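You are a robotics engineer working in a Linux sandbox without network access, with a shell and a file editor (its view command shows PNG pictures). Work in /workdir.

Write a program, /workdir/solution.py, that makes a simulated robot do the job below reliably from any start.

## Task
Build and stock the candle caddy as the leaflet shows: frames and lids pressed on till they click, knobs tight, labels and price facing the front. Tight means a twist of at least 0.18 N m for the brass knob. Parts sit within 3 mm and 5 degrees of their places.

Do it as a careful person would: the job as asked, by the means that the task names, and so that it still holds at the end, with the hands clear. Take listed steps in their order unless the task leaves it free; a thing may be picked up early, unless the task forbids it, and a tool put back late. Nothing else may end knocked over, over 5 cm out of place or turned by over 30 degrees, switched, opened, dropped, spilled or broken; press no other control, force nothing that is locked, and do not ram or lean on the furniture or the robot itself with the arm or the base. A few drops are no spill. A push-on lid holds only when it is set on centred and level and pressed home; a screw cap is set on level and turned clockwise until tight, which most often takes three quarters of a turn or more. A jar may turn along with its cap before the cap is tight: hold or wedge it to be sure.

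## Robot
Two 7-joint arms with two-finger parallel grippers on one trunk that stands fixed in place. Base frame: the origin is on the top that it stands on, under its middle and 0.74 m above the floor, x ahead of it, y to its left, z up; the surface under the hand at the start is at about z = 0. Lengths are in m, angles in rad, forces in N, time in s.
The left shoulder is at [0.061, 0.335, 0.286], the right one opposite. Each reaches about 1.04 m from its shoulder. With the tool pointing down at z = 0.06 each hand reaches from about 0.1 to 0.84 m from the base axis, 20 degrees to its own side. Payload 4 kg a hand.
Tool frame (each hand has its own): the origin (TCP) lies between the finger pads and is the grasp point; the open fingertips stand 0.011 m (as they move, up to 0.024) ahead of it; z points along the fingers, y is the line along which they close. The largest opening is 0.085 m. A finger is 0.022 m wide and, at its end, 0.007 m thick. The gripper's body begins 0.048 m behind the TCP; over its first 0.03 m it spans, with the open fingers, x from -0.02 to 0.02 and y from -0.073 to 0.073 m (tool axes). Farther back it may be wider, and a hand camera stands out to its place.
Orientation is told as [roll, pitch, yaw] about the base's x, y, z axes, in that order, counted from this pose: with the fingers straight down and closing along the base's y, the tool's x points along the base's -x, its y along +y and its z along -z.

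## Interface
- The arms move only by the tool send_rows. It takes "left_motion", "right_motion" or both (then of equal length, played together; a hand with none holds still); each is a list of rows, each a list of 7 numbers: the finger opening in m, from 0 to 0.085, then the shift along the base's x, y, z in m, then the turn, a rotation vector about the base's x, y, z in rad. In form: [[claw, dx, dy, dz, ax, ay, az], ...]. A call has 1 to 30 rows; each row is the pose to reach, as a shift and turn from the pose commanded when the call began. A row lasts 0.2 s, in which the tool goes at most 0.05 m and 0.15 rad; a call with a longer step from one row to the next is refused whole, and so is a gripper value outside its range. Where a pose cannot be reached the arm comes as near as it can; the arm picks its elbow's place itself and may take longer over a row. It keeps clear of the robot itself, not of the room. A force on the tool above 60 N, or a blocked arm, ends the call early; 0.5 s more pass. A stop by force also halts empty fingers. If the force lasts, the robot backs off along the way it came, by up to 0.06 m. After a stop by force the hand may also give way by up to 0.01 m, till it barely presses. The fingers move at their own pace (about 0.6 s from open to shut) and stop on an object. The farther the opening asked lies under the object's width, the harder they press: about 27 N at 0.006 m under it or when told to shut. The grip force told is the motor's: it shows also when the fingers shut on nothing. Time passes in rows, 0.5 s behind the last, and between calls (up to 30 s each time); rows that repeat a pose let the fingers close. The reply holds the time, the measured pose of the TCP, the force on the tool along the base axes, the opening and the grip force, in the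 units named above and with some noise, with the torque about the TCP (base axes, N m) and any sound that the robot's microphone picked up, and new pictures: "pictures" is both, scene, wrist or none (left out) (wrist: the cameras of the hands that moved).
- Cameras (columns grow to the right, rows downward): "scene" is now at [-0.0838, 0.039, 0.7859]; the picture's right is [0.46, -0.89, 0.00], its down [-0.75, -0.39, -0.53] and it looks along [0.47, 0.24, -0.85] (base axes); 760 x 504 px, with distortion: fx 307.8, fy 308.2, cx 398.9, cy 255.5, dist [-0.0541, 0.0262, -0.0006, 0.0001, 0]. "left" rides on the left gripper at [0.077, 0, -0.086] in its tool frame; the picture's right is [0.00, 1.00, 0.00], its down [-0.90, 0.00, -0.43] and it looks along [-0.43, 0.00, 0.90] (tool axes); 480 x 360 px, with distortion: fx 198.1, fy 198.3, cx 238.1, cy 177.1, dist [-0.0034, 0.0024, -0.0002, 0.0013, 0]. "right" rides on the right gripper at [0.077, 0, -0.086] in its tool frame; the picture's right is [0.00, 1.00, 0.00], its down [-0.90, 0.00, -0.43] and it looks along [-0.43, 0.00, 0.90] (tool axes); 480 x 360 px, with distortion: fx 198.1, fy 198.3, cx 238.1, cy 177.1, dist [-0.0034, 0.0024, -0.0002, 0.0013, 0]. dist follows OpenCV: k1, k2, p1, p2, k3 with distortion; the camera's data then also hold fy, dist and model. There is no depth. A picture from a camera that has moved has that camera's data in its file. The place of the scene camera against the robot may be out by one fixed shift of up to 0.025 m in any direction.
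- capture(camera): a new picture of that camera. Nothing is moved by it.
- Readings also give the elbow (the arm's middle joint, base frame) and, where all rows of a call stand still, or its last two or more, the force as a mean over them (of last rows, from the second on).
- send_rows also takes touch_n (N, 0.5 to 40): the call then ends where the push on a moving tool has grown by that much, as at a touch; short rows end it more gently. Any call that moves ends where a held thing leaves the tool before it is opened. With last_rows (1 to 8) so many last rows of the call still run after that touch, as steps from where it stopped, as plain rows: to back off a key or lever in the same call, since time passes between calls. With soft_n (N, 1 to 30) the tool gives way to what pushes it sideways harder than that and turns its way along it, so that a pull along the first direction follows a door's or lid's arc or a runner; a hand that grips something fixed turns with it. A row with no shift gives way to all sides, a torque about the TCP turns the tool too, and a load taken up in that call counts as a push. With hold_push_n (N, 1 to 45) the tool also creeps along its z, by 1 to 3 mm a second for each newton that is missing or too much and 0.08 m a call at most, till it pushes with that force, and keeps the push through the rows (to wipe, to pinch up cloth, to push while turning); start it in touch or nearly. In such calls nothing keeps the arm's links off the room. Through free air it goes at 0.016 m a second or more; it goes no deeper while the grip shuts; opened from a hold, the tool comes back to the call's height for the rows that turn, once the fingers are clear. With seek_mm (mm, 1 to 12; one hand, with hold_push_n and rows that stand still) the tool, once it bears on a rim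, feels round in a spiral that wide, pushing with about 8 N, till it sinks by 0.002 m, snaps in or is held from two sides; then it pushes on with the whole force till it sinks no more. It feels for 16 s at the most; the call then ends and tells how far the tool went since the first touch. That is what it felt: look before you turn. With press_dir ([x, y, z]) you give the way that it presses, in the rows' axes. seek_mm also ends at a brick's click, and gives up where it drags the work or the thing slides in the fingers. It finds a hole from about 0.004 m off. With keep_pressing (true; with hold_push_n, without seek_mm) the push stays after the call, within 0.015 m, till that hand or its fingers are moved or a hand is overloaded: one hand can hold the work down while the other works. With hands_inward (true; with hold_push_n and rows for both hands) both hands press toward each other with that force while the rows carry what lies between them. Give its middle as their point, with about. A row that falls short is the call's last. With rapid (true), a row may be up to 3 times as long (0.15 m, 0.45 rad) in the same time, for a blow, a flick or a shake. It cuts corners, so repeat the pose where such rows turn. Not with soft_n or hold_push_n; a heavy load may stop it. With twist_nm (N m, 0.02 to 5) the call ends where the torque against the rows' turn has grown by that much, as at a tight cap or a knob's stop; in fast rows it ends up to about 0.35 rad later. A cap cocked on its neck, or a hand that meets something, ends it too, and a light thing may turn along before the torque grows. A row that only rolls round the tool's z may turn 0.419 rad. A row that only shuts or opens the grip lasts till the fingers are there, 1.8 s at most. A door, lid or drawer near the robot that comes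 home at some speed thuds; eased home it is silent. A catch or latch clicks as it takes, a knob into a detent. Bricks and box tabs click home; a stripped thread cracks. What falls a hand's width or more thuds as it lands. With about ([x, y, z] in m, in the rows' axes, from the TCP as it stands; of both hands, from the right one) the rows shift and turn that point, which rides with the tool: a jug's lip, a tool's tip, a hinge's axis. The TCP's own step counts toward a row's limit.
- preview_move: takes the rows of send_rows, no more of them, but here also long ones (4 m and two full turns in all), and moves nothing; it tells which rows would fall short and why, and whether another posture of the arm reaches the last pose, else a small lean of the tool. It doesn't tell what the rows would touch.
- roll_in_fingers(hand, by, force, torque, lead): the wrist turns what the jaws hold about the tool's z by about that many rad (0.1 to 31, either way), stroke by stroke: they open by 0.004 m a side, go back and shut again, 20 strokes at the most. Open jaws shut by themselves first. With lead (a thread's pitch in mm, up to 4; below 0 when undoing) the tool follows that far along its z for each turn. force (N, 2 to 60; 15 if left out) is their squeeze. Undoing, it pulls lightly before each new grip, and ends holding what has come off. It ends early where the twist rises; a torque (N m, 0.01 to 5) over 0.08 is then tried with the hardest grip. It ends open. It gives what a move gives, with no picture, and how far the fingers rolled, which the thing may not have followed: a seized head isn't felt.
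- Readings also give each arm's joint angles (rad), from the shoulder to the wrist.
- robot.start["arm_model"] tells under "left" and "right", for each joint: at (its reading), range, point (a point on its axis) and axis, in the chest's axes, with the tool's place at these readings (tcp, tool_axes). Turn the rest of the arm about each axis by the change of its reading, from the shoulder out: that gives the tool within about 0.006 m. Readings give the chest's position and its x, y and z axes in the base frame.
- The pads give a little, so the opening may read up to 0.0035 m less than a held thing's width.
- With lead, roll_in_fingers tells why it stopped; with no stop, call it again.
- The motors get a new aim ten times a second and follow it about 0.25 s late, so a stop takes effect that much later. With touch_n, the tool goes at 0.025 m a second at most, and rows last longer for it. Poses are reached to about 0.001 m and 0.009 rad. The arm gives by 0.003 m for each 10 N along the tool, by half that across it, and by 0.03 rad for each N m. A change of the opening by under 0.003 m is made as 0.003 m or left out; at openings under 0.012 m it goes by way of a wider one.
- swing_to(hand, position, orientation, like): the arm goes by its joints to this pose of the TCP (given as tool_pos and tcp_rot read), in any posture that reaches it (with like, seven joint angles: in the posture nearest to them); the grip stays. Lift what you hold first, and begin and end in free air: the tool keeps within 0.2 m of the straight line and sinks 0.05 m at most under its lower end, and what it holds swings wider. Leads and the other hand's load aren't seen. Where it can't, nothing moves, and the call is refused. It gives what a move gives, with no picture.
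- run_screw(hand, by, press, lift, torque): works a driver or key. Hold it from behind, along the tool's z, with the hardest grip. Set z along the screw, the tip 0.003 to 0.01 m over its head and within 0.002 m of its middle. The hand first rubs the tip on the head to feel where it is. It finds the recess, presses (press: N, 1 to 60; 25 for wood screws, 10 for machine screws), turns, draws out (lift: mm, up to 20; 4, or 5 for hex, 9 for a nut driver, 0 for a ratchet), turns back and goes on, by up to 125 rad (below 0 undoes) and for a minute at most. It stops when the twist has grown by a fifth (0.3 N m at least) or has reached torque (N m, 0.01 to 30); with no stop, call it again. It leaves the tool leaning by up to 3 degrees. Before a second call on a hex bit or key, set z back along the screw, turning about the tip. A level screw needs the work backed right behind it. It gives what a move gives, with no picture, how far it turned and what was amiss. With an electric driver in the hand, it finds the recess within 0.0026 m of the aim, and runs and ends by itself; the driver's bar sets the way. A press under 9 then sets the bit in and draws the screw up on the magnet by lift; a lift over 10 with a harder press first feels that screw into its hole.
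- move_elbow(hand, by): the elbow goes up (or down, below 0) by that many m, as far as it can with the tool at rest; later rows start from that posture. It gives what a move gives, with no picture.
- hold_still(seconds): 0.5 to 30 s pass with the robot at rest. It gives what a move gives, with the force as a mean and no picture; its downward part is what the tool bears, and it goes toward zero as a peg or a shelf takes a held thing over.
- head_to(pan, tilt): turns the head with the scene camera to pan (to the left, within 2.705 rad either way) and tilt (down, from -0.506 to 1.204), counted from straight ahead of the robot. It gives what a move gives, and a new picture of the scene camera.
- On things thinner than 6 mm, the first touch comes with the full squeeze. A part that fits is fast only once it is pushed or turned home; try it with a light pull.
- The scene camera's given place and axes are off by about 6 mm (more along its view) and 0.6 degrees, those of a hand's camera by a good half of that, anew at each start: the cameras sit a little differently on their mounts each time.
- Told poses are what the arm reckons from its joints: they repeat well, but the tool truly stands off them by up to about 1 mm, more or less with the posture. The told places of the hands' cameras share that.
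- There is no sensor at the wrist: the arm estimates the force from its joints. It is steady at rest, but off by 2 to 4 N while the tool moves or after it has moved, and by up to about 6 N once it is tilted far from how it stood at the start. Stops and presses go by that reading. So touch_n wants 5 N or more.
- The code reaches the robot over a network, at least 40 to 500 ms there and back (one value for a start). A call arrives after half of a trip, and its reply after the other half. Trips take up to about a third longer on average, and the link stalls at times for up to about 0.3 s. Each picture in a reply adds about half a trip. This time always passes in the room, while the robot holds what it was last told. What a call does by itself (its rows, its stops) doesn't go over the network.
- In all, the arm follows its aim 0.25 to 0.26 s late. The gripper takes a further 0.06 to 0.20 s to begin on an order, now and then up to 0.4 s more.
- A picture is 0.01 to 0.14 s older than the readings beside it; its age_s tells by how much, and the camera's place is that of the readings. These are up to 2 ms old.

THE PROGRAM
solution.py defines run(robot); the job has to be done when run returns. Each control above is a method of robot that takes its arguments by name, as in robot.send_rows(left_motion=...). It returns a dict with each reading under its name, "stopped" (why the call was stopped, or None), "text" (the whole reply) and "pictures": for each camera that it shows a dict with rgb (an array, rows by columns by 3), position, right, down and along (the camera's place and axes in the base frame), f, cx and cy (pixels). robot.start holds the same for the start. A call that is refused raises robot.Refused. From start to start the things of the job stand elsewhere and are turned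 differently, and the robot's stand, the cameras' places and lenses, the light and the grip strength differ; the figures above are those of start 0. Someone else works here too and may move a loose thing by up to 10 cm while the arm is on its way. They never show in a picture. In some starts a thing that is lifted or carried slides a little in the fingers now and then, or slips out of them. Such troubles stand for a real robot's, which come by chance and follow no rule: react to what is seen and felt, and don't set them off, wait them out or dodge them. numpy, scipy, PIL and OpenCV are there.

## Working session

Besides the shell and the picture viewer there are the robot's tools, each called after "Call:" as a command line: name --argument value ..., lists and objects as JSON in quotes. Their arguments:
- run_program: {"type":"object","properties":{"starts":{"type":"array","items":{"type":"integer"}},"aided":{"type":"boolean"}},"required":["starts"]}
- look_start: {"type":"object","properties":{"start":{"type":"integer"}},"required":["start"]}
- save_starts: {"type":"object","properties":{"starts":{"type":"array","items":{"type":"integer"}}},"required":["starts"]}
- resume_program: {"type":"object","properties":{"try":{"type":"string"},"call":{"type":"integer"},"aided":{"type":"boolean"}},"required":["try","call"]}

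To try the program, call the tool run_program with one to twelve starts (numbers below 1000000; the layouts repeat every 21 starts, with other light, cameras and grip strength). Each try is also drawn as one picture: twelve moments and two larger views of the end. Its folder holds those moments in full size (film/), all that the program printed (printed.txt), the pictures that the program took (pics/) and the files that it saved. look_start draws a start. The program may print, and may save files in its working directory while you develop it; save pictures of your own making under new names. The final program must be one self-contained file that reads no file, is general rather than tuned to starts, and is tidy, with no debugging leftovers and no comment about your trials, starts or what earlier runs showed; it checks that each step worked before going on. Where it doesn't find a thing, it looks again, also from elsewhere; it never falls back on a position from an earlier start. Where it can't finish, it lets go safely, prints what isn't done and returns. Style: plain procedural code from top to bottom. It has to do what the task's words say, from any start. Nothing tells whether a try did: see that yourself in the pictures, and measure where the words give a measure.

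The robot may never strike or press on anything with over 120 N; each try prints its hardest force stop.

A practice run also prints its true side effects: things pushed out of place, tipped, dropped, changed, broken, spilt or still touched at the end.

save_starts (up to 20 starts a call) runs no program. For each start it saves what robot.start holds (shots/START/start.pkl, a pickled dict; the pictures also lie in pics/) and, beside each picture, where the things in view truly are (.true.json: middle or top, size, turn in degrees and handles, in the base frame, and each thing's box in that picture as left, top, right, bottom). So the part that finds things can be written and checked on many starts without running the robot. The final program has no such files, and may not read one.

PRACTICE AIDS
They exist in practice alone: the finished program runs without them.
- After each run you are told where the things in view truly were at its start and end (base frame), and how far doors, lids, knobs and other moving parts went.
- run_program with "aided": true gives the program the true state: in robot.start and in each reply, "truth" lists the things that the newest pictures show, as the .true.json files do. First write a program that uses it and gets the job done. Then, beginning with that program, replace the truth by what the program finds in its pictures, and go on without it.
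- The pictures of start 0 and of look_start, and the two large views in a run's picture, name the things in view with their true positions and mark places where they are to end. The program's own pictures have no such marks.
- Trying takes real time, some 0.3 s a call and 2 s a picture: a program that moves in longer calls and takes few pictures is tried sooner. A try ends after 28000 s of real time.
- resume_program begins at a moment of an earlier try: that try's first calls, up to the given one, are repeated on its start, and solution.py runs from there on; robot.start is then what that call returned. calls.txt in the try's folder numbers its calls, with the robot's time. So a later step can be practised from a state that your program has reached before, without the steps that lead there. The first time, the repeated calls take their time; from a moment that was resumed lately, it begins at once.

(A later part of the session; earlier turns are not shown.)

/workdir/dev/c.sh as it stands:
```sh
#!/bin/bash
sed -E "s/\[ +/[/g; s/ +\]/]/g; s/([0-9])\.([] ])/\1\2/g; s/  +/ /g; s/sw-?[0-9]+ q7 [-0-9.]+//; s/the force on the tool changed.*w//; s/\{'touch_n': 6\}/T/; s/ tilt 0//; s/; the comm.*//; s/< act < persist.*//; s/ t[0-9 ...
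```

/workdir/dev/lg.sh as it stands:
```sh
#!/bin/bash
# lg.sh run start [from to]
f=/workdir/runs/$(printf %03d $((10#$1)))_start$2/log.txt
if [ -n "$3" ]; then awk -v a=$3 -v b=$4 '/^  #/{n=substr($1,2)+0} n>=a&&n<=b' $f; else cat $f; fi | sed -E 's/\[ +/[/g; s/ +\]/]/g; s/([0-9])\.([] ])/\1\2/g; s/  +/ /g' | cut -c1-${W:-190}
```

```bash
cd /workdir && wc -l src/* && cat src/80_steps.py src/90_run.py
```

```text
   90 src/10_head.py
   33 src/20_solids.py
  128 src/22_parts.py
  349 src/30_arms.py
  183 src/40_fit.py
   91 src/45_pose.py
  104 src/50_find.py
  325 src/55_look.py
  132 src/60_plan.py
  163 src/70_handle.py
  307 src/80_steps.py
   53 src/90_run.py
 1958 total


# ---------------------------------------------------------------- the steps of the leaflet

# Name, kind of part, what it goes on, and where on that.
STEPS = [("left lower candle", "brown candle", "base", (-0.085, 0, 0.0117)),
         ("middle lower candle", "green candle", "base", (0, 0, 0.0117)),
         ("right lower candle", "brown candle", "base", (0.085, 0, 0.0117)),
         ("left lower lid", "lid", "left lower candle", (0, 0, 0.0565)),
         ("middle lower lid", "lid", "middle lower candle", (0, 0, 0.0565)),
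         ("right lower lid", "lid", "right lower candle", (0, 0, 0.0565)),
         ("left frame", "frame", "base", (-POST_X, 0, 0.012)),
         ("right frame", "frame", "base", (POST_X, 0, 0.012)),
         ("upper tier", "tier", "base", (0, 0, 0.1277)),
         ("left upper candle", "green candle", "upper tier", (-0.05, 0, 0.003)),
         ("right upper candle", "brown candle", "upper tier", (0.05, 0, 0.003)),
         ("left upper lid", "lid", "left upper candle", (0, 0, 0.0565)),
         ("right upper lid", "lid", "right upper candle", (0, 0, 0.0565)),
         ("handle bar", "bar", "base", (0, 0, 0.2345)),
         ("left knob", "knob", "left frame", (0, 0, 0.2441)),
         ("right knob", "knob", "right frame", (0, 0, 0.2441)),
         ("price sign", "sign", "base", (0, -0.0576, 0.008))]
CLICKS = sum(kind in ("lid", "frame") for _, kind, _, _ in STEPS)
TOPPLING = turn(y=PI / 2 - 0.2)        # on its rim and leaning, so that a lid falls upright
THREAD, PITCH = 0.0056, 0.001          # a knob runs this far down its stud in all, and in each turn


def part_of(kind):
    return next(thing for thing in state["things"] if thing["kind"] == kind)


def hover_over(thing):
    """Brings the hand that has set a part down over it again, with the fingers open."""
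    how = handling_of(thing)
    over, opening = above(thing["pose"] @ thing["grip"], how.lift), min(OPEN, how.width + SPARE)
    if difference(tool(thing["hand"]), over) > 0.025 or state["gap"][thing["hand"]] != opening:
        travel(thing["hand"], over, opening)


def press_home(hand, forces):
    """Pushes straight down, harder and harder, till a click has been heard. Returns whether it was."""
    for force in forces:
        if "snap" not in state["heard"]:
            follow(hand, [state["aim"][hand]] * 10, hold_push_n=force, press_dir=[0, 0, -1])
    return "snap" in state["heard"]


def press_on(hand, point):
    """Presses with the shut fingertips on a point below them. Returns whether a click has been heard."""
    axes = state["aim"][hand][:3, :3]
    edge = np.array([-0.011 * np.sign(axes[2, 0].round(1)), 0, tip_of(0)])
    set_gap(hand, 0)
    lower(hand, above(frame(point - axes @ edge, axes), 0.005))
    clicked = press_home(hand, (24, 36))
    rise(hand, 0.05)
    return clicked


def press_lid(hand, lid):
    lid["fast"] = lid["placed"] = press_on(hand, apply(lid["pose"], (0, 0, 0.017)))
    if not lid["fast"]:
        raise Mishap("the lid does not click")
    put(lid, lid["support"]["pose"] @ lid["seat"])


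def press_frames():
    """Presses on the ends of the bar if a frame has popped out of its sockets. Returns whether all clicks hold."""
    ends = apply(part_of("bar")["pose"], [(0.1 * side, 0, 0.016) for side in SIDES])
    for end in 2 * sorted(ends, key=lambda end: min(distance(frame(end), tool(hand)) for hand in HANDS)):
        if state["clicks"] < CLICKS:
            ways = [(hand, pointing(end + (0, 0, 0.08), heading)) for hand in HANDS for heading in around(12)]
            hand, pose = min((way for way in ways if posture(*way) is not None),
                             key=lambda way: difference(tool(way[0]), way[1]))
            travel(hand, pose)
            state["heard"] = ""
            press_on(hand, end)
    return state["clicks"] >= CLICKS


def true_up(lid):
    """Looks whether a candle has slid or turned while its lid went on, and sets it right by the lid."""
    hand, candle, how = lid["hand"], lid["support"], HANDLING["lid"]
    for allowed in (0.0015, 0.0018, 0.0022):
        view = find_front(hand, candle)
        if view is None:
            raise Mishap("the candle's label is not to be seen")
        for thing in (candle["support"], candle):
            sight(view, thing, NEARBY, candle["pose"])
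        goal = candle["support"]["pose"] @ candle["seat"]
        if candle["support"]["kind"] == "tier":        # make up for a part of the tier's play on the frames
            play_of_tier = (state["base"]["pose"] @ candle["support"]["seat"] @ candle["seat"] - goal)[:3, 3]
            goal = shifted(goal, np.clip(play_of_tier / 2, -0.001, 0.001) * (1, 1, 0))
        if apart(candle["pose"], goal) < allowed and abs(turn_between(candle["pose"], goal)[2]) < 25 * allowed:
            return
        hover_over(lid)
        lower(hand, lid["pose"] @ lid["grip"])
        set_gap(hand, how.width - SQUEEZE)
        held = inverse(tool(hand)) @ candle["pose"] @ lid["seat"]
        held[1, 3] = 0                 # the fingers have centred the lid
        aim = goal @ lid["seat"] @ inverse(held)
        glide(hand, aim)
        settle(hand, aim, 0.0005)
        put(candle, goal)
        set_gap(hand, how.width + SPARE)
        rise(hand, how.lift)
    raise Mishap("the candle does not stand true")


def roll(hand, knob, by, torque):
    """Turns a knob on its stud, clockwise by above zero. Returns whether the twist has risen to torque."""
    reply = call("roll_in_fingers", hand=hand, by=by, force=20, lead=1000 * PITCH * np.sign(by), torque=torque)
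    state["aim"][hand] = tool(hand)
    knob["turned"] = max(0, knob["turned"] + reply["fingers rolled"])
    set_gap(hand, HANDLING["knob"].width + SPARE)
    return "twist" in str(reply["stopped"])


def screw_on(hand, knob):
    """Runs a knob down its stud till it is tight; where it jams on the way, it is backed off a turn."""
    how, loose = HANDLING["knob"], above(knob["pose"], knob["grip"][2, 3]) @ frame(axes=knob["grip"][:3, :3])
    start, stiff = pointing(loose[:3, 3], polar(hand, loose)[1] + 1), False    # from here the wrist has room to roll
    for _ in range(10):
        sunk = min(THREAD, PITCH * knob["turned"] / (2 * PI))
        travel(hand, above(start, how.lift), how.width + SPARE)
        if lower(hand, above(start, -sunk)) and tool(hand)[2, 3] > start[2, 3] + 0.003:
            rise(hand, how.lift)
            state["base"]["lost"] = True
            raise Mishap("the knob is not where it was")
        settle(hand, above(start, -sunk), 0.0005)
        if not stiff:
            stiff = roll(hand, knob, 16, 0.25)
        elif sunk < 0.6 * THREAD:
            roll(hand, knob, -2 * PI, 0.25)
            stiff = False
        else:
            stiff = knob["fast"] = roll(hand, knob, 2, 0.32) or sunk == THREAD
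        rise(hand, how.lift)
        press_frames()
        if knob["fast"]:
            put(knob, above(knob["pose"], -THREAD))
            return
    knob["placed"] = PITCH * knob["turned"] / (2 * PI) < 2 * THREAD      # else it has not taken to the thread
    raise Mishap("the knob does not come tight")


def carry(thing, seat, support=None):
    """Takes a thing to another place on the table, or into a holder."""
    if thing["kind"] == "stand":
        thing.setdefault("home", thing["pose"])
    if not state["load"]:
        fetch(thing, place_of(support, seat))
    set_down(support, seat)
    let_go(support, seat)


def stand_up(thing, support, seat):
    """Turns a part that has fallen over a quarter turn towards upright, or else on the table so that it can be."""
    if "holder" in thing:
        holder, place = thing["holder"]
        goals = [(place, holder), (place @ frame(axes=turn(z=PI)), holder), (seat, support)]
    else:
        axes = UPRIGHT if lean_of(thing["pose"]) < 2 and thing["kind"] != "lid" else TOPPLING
        goals = [(place, None) for place in islice(free_places(thing, axes), 24)]
    efforts = [effort_of(thing, place_of(holder, place)) for place, holder in goals]
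    if min(efforts, default=np.inf) < np.inf:
        carry(thing, *goals[np.argmin(efforts)])
    else:
        carry(thing, stopover(thing, thing, [place_of(holder, place) for place, holder in goals[:8]]))
    search(thing["hand"], thing)


def front_known(thing):
    """Looks for a part's front if it has one. Returns whether there is no doubt left about it."""
    if not thing.get("front") and family(thing["kind"]) in ("candle", "sign"):
        thing["front"] = find_front("left", thing) is not None
        return thing["front"]
    return True


def make_way(thing):
    """Takes the nearest loose part aside if that keeps the fingers off a thing."""
    loose = [other for other in state["things"] if other is not thing and not other["support"]
             and family(other["kind"]) in (*FALLS, "stand")]
    gaps = [clearance([BOUNDS[thing["kind"]]], thing["pose"], apply(other["pose"], SURFACES[other["kind"]]))
            for other in loose]
    if min(gaps, default=1) < 0.04 and plan(thing, thing["pose"]) is None:
        other = loose[np.argmin(gaps)]
        carry(other, stopover(other, other, []))


def take_up(thing, support, seat):
    """Gets a part into a hand that can set it in its seat, if need be by way of other places on the table."""
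    if not thing["support"]:
        make_way(thing)
    for _ in range(4):
        if is_tipped(thing["pose"]):
            stand_up(thing, support, seat)
    if is_tipped(thing["pose"]):
        raise Mishap(f"the {thing['kind']} does not stay upright")
    goal, mover = support["pose"] @ seat, thing
    if thing["support"] and thing["support"]["kind"] == "stand":
        mover = thing["support"]
    if not front_known(thing) or plan(thing, goal) is None:
        carry(mover, stopover(mover, thing, [goal]))
    if not front_known(thing):
        raise Mishap(f"the {thing['kind']}'s front is not to be seen")
    fetch(thing, goal)


def make_room():
    """Takes the bar aside if it lies so close that no hand would fit between it and the upper tier."""
    bar = part_of("bar")
    if room_beside(bar["pose"]) < 0.108 or state["load"]:
        seat = next(frame(at) for _, kind, _, at in STEPS if kind == "bar")
        carry(bar, stopover(bar, bar, [state["base"]["pose"] @ seat]))


def look_ahead(thing, support, seat):
    """Looks at a seat with the empty hand: at a stud from all round, else from where the hand will hold the part."""
    goal = support["pose"] @ seat
    way = plan(thing, goal)
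    if way and thing["kind"] == "knob":
        views = max(views_round(way["hand"], goal[:3, 3], 0.17, (0, -0.3, 0.3)), key=len, default=[])
        pose, agreement, _ = fit(views, support, NEARBY, goal, np.zeros(6))
        if agreement < LEAST_AGREEMENT:
            state["base"]["lost"] = True
            raise Mishap("the stud is not where it was")
        put(support, pose)
    elif way:
        travel(way["hand"], above(goal @ way["grip"], handling_of(thing).hover), OPEN)
        sight(take_view(way["hand"]), support)


def bring(thing, support, seat):
    """Takes a part to its seat and leaves it there; a frame is pressed home first, a knob started on its thread."""
    if state["load"] and state["load"]["thing"] is not thing:
        put_back()
    if not state["load"]:
        if thing["kind"] in HIDING:
            look_ahead(thing, support, seat)
        take_up(thing, support, seat)
    hand, state["heard"] = state["load"]["hand"], ""
    set_down(support, seat)
    if thing["kind"] == "frame" and not press_home(hand, (24, 36)):
        rise(hand, HANDLING["frame"].hover)
        raise Mishap("the frame does not click")
    if thing["kind"] == "knob":
        thing["turned"] = 0
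        roll(hand, thing, 3, 0.25)
    thing.update(seat=seat, placed=True, fast=thing["kind"] in ("frame", "lid") and "snap" in state["heard"])
    let_go(support, seat)


def bar_on_studs(hand, bar):
    """The bar's pose as views from all round show it: down on both frames, or with one end caught on a stud."""
    views = max(views_round(hand, bar["pose"][:3, 3], 0.3, (0.3, 0)), key=len, default=[])
    results = [fit(views, bar, (0.002, 0.002, 0.01, 0.02, 0.08, 0.01), bar["pose"],
                   np.array([0, 0, 0.0138 * abs(side), 0, 0.095 * side, 0])) for side in (0, -1, 1)]
    pose, agreement, _ = max(results, key=lambda result: result[1])
    return pose if agreement > LEAST_AGREEMENT else None


def inspect(thing):
    """Looks whether a part sits right; if not, it counts as loose again."""
    hand, kind, goal = thing["hand"], family(thing["kind"]), thing["support"]["pose"] @ thing["seat"]
    if kind == "bar":
        pose = bar_on_studs(hand, thing)
    else:
        hover_over(thing)
        view = take_view(hand)
        pose = home_in(view, thing, {"tier": PERCHED, "sign": LEANING}.get(kind, NEARBY))
    thing["placed"] = False
    if pose is None:
        thing["lost"] = True
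        raise Mishap(f"the {thing['kind']} has not stayed in its place")
    put(thing, pose)
    if kind == "candle" and not (read_label([view], thing) or find_front(hand, thing)):
        raise Mishap("the candle's label is not to be seen")
    if kind == "sign":
        read_price([view], thing)
    pose, askew = thing["pose"], {"candle": 0.2, "sign": 0.07}.get(kind, 0.05)     # a candle is trued by its lid
    if apart(pose, goal) > 0.0028 or distance(pose, goal) > 0.005 or np.linalg.norm(turn_between(pose, goal)) > askew:
        thing["misplaced"] = thing.get("misplaced", 0) + 1
        raise Mishap(f"the {thing['kind']} does not sit right")
    put(thing, upright(*pose[:2, 3], goal[2, 3], yaw_of(pose)))
    thing["placed"] = True


def install(thing, support, seat):
    """Brings a part to its seat, looks whether it sits right and makes it fast there."""
    if not thing.get("placed"):
        bring(thing, support, seat)
    if thing["kind"] == "knob":
        screw_on(thing["hand"], thing)
    elif not thing["fast"]:
        inspect(thing)
        if thing["kind"] == "lid":
            press_lid(thing["hand"], thing)
    if thing["kind"] == "lid":
        true_up(thing)


def easiest(kind, goal, used):
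    """The unused part of a kind that is easiest to bring to goal."""
    spare = [thing for thing in state["things"] if thing["kind"] == kind and not any(thing is part for part in used)]
    return spare[0] if len(spare) == 1 else min(
        spare, key=lambda thing: effort_of(thing, goal) + 3 * apart(thing["pose"], goal))


def begin(robot):
    """Notes what is known before the robot has looked round."""
    state.update(robot=robot, readings=dict(robot.start), things=[], load=None, heard="", clicks=0, parked=set(),
                 mishaps=0, open=TABLE_TOP, fixtures=TRUNK, seen=np.zeros((0, 3)))
    state["aim"] = {hand: tool(hand) for hand in HANDS}
    state["gap"] = {hand: OPEN for hand in HANDS}
    state["mount"] = {hand: np.eye(4) for hand in HANDS}


def withdraw():
    """Sets down whatever is still held, and takes both hands clear."""
    load = state["load"]
    for last_resort in (False, True):
        try:
            if state["load"] and holding():
                if last_resort:
                    glide(load["hand"], above(tool(load["hand"]), -load["thing"]["pose"][2, 3] - 0.01), touch_n=TOUCH)
                    let_go(None, load["thing"]["pose"])
                else:
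                    put_back()
        except Mishap as mishap:
            print(f"While letting go: {mishap}")
    state["load"] = None
    for hand in HANDS:
        try:
            park(hand)
        except Mishap as mishap:
            print(f"While taking the {hand} hand clear: {mishap}")


def run(robot):
    begin(robot)
    done = {}
    try:
        persist(survey)
        done["base"] = state["base"] = part_of("base")
        for hand in HANDS[::-1]:
            persist(calibrate, hand, done["base"])
        for name, kind, support, at in STEPS:
            if kind == "tier":
                persist(make_room)
            part = easiest(kind, done[support]["pose"] @ frame(at), done.values())
            persist(install, part, done[support], frame(at))
            done[name] = part
        if "home" in part_of("stand"):
            persist(carry, part_of("stand"), part_of("stand")["home"])
        print("The caddy is built and stocked." if persist(press_frames) else "Not done: a frame has not clicked back.")
    except Exception as mishap:
        left = ", ".join(name for name, *_ in STEPS if name not in done)
        print(f"Stopped: {mishap}. Not done: {left or 'the last checks and tidying up'}.")
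    withdraw()
```

```bash
cd /workdir && cat src/70_handle.py
```

```text
# ---------------------------------------------------------------- taking and setting down

NEARBY = (0.002, 0.002, FIXED, FIXED, FIXED, 0.01)
PERCHED = (0.0005, 0.002, 0.003, 0.02, 0.02, 0.01)
LEANING = (0.002, 0.0005, FIXED, 0.1, FIXED, 0.01)
IN_FINGERS = (0.0007, 0.0005, 0.005, 0.015, 0.04, 0.01)     # a load slides down, or swings between the pads
HIDING = ("tier", "bar", "knob")       # in the hand, these hide their seats
PROBES = [0.0013 * side * np.array([x, y, 0])
          for x, y in ((0, 0), (0, 1), (1, 0), (0, 2), (1.2, 1.2), (1.2, -1.2), (2, 0)) for side in SIDES]


def place_of(support, seat):
    return support["pose"] @ seat if support else seat


def approach(thing, goal):
    """Brings a hand over a thing, as far as need be for the thing to be seen. Returns the way it is to be taken."""
    how, hand = handling_of(thing), None
    for _ in range(4):
        way = plan(thing, goal)
        if way is None:
            break
        if hand == way["hand"] and np.linalg.norm(turn_between(tool(hand), way["grasp"])) < 0.45:
            return way
        hand = way["hand"]
        travel(hand, above(way["grasp"], how.lift), min(OPEN, how.width + SPARE))
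        if is_tipped(thing["pose"], goal):
            return way
        view = take_view(hand)
        for other in state["things"]:
            if not other["support"] and not rests_on(thing, other) and apart(other["pose"], thing["pose"]) < 0.11:
                pose = home_in(view, other, STANDING)
                put(other, other["pose"] if pose is None else pose)
        sight(view, thing)
    raise Mishap(f"the {thing['kind']} cannot be taken as it stands")


def fetch(thing, goal):
    """Takes a thing up with a grip in which it can be set down at goal."""
    how, way, tipped = handling_of(thing), approach(thing, goal), is_tipped(thing["pose"], goal)
    hand, grasp, pose = way["hand"], way["grasp"], None
    unseen = tipped or (thing["kind"] == "sign" and way["grip"][2, 2] > -0.94)     # too flat a view to measure it
    thing["pose"] = grasp @ inverse(way["grip"])       # a part that fits in several directions has no front of its own
    if not lower(hand, grasp) or distance(tool(hand), grasp) < 0.003:
        settle(hand, grasp, 0.001)
        width = set_gap(hand, how.width - SQUEEZE)
        if abs(width - how.width) < 0.003:
            pose = tool(hand) @ inverse(way["grip"]) if unseen else home_in(take_view(hand), thing, NEARBY)
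    if pose is None:
        thing["lost"] = tipped
        set_gap(hand, min(OPEN, how.width + SPARE))
        rise(hand, above(grasp, how.lift)[2, 3] - tool(hand)[2, 3])
        raise Mishap(f"the fingers have missed the {thing['kind']}")
    state["load"] = {"thing": thing, "hand": hand, "held": inverse(tool(hand)) @ pose, "width": width, "tries": 0,
                     "grip": inverse(pose) @ tool(hand), "unseen": unseen,
                     "from": (thing["support"], inverse(place_of(thing["support"], np.eye(4))) @ pose)}
    thing["support"] = None
    rise(hand, how.lift)


def check_load(view):
    """Measures how the load sits in the fingers now."""
    load = state["load"]
    thing, here = load["thing"], view["tool"]
    spread = np.array(IN_FINGERS) * ((0.4, 1, 1, 1, 0.25, 1) if thing["kind"] == "sign" else 1)     # only its top shows
    put(thing, here @ load.get("first measured", load["held"]))        # so that the errors of many looks don't add up
    pose = home_in(view, thing, spread, pointing(here[:3, 3], heading_of(here)))
    if pose is None:
        raise Mishap(f"the {thing['kind']} has shifted in the fingers")
    put(thing, pose)
    if family(thing["kind"]) == "candle" and thing.get("front"):
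        read_label([view], thing)
    load["held"] = inverse(here) @ thing["pose"]
    load.setdefault("first measured", load["held"])


def set_down(support, seat):
    """Lowers the load into its seat on a support, or onto the table, and keeps hold of it."""
    load = state["load"]
    hand, how = load["hand"], handling_of(load["thing"])
    travel(hand, above(place_of(support, seat) @ inverse(load["held"]), how.hover))
    for probe in PROBES[load["thing"].get("misplaced", 0):]:
        view = take_view(hand)
        if not load["unseen"]:
            check_load(view)
        if support and load["thing"]["kind"] not in HIDING:
            sight(view, support, NEARBY, place_of(support, seat))
        goal = place_of(support, seat @ frame(probe)) @ inverse(load["held"])
        if np.linalg.norm(turn_between(tool(hand), goal)) > 0.25:
            travel(hand, above(goal, how.hover))
        over = above(goal, how.entry + 0.004)
        landed = lower(hand, over)
        if not landed:
            settle(hand, over, 0.0006, load["held"][:3, 3])
            near = above(state["aim"][hand], -how.entry)
            landed = follow(hand, line(state["aim"][hand], near, 0.02) + line(near, above(near, -0.013), 0.00105),
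                            touch_n=TOUCH)
        if landed and tool(hand)[2, 3] - goal[2, 3] < (how.depth if support else 0.01):
            return
        rise(hand, goal[2, 3] + how.hover - tool(hand)[2, 3])
    raise Mishap(f"the {load['thing']['kind']} does not go into its place")


def let_go(support, seat):
    """Opens the fingers on a load that stands in its seat, and takes the hand up."""
    load, state["load"] = state["load"], None
    thing, how = load["thing"], handling_of(load["thing"])
    put(thing, place_of(support, seat))
    thing.update(support=support, hand=load["hand"], grip=inverse(thing["pose"]) @ tool(load["hand"]))
    set_gap(load["hand"], min(OPEN, how.width + SPARE))
    rise(load["hand"], how.lift)


def put_back():
    """Returns the load to where it was taken from; by feel, if it sits too askew to be measured."""
    load = state["load"]
    hand, (support, seat) = load["hand"], load["from"]
    if load["tries"] < 3 and holding():
        set_down(support, seat)
    else:
        grasp = place_of(support, seat) @ load["grip"]
        load.update(tries=3, width=float(reading(hand, "finger_gap")), held=above(inverse(load["grip"]), 0.04))
        travel(hand, above(grasp, handling_of(load["thing"]).lift + 0.02))
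        settle(hand, state["aim"][hand], 0.0006)
        glide(hand, above(grasp, -0.003), 0.003, touch_n=TOUCH)
        load["thing"]["lost"] = True
    let_go(support, seat)


def recover():
    """Sorts out what a mishap has left: a load that is gone or will not go in, and things that are lost."""
    load = state["load"]
    if load:
        call("hold_still", seconds=0.5)
    if load and reading(load["hand"], "finger_gap") < state["gap"][load["hand"]] + 0.002:
        state["load"], thing, (support, seat) = None, load["thing"], load["from"]
        fell_back = apart(thing["pose"], place_of(support, seat)) < 0.02
        put(thing, place_of(support, seat) if fell_back else upright(*thing["pose"][:2, 3], 0, yaw_of(thing["pose"])))
        thing.update(lost=True, support=support if fell_back else None)
        rise(load["hand"], 0.05)
    elif load:
        load["tries"] += 1
        if load["tries"] > 1 or not holding():
            put_back()
    for thing in state["things"]:
        if thing.get("lost"):
            search(state["load"]["hand"] if state["load"] else "left", thing)


def persist(action, *arguments):
    """Does something, and begins it anew after a mishap."""
    points = obstacles()
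    state.update(stops=[], tall=points[(points[:, 2] > 0.2) & (points[:, 0] > 0.15)])
    for state["mishaps"] in range(12):
        try:
            recover()
            return action(*arguments)
        except (Mishap, ValueError) as mishap:
            print(f"Trying again: {mishap}")
            last = mishap
    raise last
```

```bash
cd /workdir && dev/lg.sh 045 135 380 420 | dev/c.sh
```

```text
 #380 l 3 T p[373.3 269.6 221.2] F[0 0 -1] gap48.0  J0.3,0.1
 #381 l 1 p[372.9 270.7 221.2] F[0 0 -1] gap48.0  J0.3,0.1
 #382 l 14 T p[373.4 270.5 213.8] F[0 1 1] gap48.0  J0.3,0.1 STOP 
 - let_go
 #383 l 1 p[373.4 270.5 213.8] F[0 1 -0] gap64.8  J0.3,0.1
 #384 l 4 p[372.9 271.3 283.3] F[1 1 0] gap64.8  J0.3,0.1
 - inspect
 fit@386 lid q1.00 n47 x1 moved [-1.3 0.8 0] [-0 0 0] at [373.5 272 187.2] ERR -0.5 2.0 -1.8 yaw 0.0
 - press_lid
 - press_on
 #387 l 1 p[372.6 271.3 282.4] F[2 2 -1] gap0.0  J0.3,0.1
 #388 l 4 T p[373.2 273.1 233.7] F[1 1 0] gap0.0  J0.3,0.1
 #389 l 10 {'hold_push_n': 24} p[374.2 272.8 227.8] F[-5 2 23] gap0.0  J0.3,0.1 HEARD snap
 #390 l 3 p[372.8 272.6 268.1] F[1 2 -1] gap0.0  J0.3,0.1
 - true_up
 - find_front
 #391 l 21 p[365.9 274.9 275.3] F[1 0 -1] gap0.0  J0.3,0.2
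 #392 l 21 p[356.5 277.8 275] F[1 2 0] gap0.0  J0.3,0.1
 fit@394 green candle q0.98 n87 x1 moved [0.4 0.8 0] [-0 0 -0] at [373.1 270.3 130.7] ERR -0.9 0.3 -0.3 yaw -1.1
 front@394 True turned 1.7 off camera -14 ERR -0.9 0.3 -0.3 yaw 0.5
 fit@394 tier q0.94 n187 x1 moved [0.7 0 0] [-0 -0 2] at [363 220.7 127.7] ERR -0.0 -0.3 -0.3 yaw 0.2
 fit@394 green candle q0.96 n86 x1 moved [-0.7 0.1 0] [-0 0 -0] at [373.1 270.3 130.7] ERR -0.9 0.3 -0.3 yaw 0.6
 #395 l 21 p[365.5 274.3 283.2] F[1 1 -0] gap64.3  J0.4,0.2
 #396 l 21 p[374.8 270.1 282.8] F[1 1 -0] gap64.3  J0.2,0.1
 #397 l 5 T p[374.3 270 213.2] F[1 2 -0] gap64.3  J0.3,0.2
 #398 l 1 p[374.3 269.9 213.6] F[1 2 -0] gap48.0  J0.3,0.2
 #399 l 1 p[372.1 270.7 213.2] F[2 0 2] gap48.0  J0.3,0.2
 #400 l 1 p[370.9 270.5 213.7] F[1 1 0] gap48.0  J0.3,0.2
 #401 l 1 p[370.9 270.5 213.7] F[1 1 -0] gap48.0  J0.3,0.2
 #402 l 1 p[370.8 270.5 213.7] F[2 1 -1] gap64.8  J0.3,0.2 HEARD pop
 #403 l 4 p[370.5 271.3 283.7] F[0 1 -1] gap64.8  J0.3,0.2
 - find_front
 #404 l 21 p[363.3 273.7 283] F[1 1 -1] gap64.8  J0.4,0.2
 #405 l 21 p[355.6 276.8 275.3] F[-1 1 -1] gap64.8  J0.3,0.1
 fit@407 green candle q0.95 n95 x1 moved [-0.7 -1.6 0] [0 0 -0] at [369.8 271.2 130.7] ERR -0.2 1.2 -0.3 yaw 1.2
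 front@407 True turned -0.2 off camera -12 ERR -0.2 1.2 -0.3 yaw 1.0
 fit@407 tier q0.94 n185 x1 moved [-0.2 -0.1 0] [-0 -0 0] at [362.9 220.9 127.7] ERR -0.1 -0.1 -0.3 yaw 0.2
 fit@407 green candle q0.99 n98 x1 moved [0.2 0.1 0] [0 0 -0] at [369.8 271.2 130.7] ERR -0.2 1.2 -0.3 yaw 1.0
== install lid call 407 real 693 cpu 56
 - make_way
 plan lid [0.428 -0.22] left e0.23 head 67 lean 0.0 0.1s
 - fetch
 plan lid [0.428 -0.22] left e0.23 head 67 lean 0.0 0.3s
 #408 l 3 p[355.2 276.8 379.7] F[-1 1 -1] gap64.8  J0.3,0.2
 #409 l swing_to p[294.1 -18.1 380.5] F[1 1 -1] gap64.8  J1.0,-0.0
 #410 l 7 p[388.7 -162.2 237.6] F[0 1 1] gap64.8  J1.0,0.0
 #411 l 4 p[427.7 -220.8 94.5] F[0 -0 0] gap64.8  J1.0,0.0
 fit@413 lid q1.00 n72 x1 moved [-1 -2.9 -0] [0 -0 0] at [427 -222.9 -0] ERR 0.0 1.1 -0.0 yaw 0.0
 plan lid [0.427 -0.223] left e0.12 head 67 lean 0.0 0.2s
 #414 l 5 T p[427 -223.3 24.3] F[1 2 -0] gap64.8  J1.0,0.0
 #415 l 1 p[427 -223.4 24.8] F[1 2 -0] gap47.5  J1.0,0.0
 fit@417 lid q0.90 n65 x5 moved [0.2 -0.3 0] [-0 -0 0] at [426.7 -222.9 0] ERR -0.3 1.1 0.0 yaw 0.0 tilt 1
 #418 l 4 p[426.7 -223.3 95.1] F[1 2 -2] gap47.5  J1.0,0.0
 - set_down
 #419 l 7 p[298.4 -31.1 210.1] F[2 1 -0] gap47.5  J1.0,0.0
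 #420 l 10 p[353 169.3 247.2] F[0 1 0] gap47.5  J0.7,0.2
 fit@422 lid HELD q0.97 n67 x1 moved [-0.7 -0.1 0.5] [23 -42 0] at [352.3 169.1 221.7] ERR -0.7 -0.9 0.7 yaw 0.0 tilt 1
 fit@422 brown candle q0.97 n31 x1 moved [-0.1 -0.5 0] [-0 0 0] at [353.3 171.7 130.7] ERR -0.7 0.7 -0.3 yaw -1.4
```

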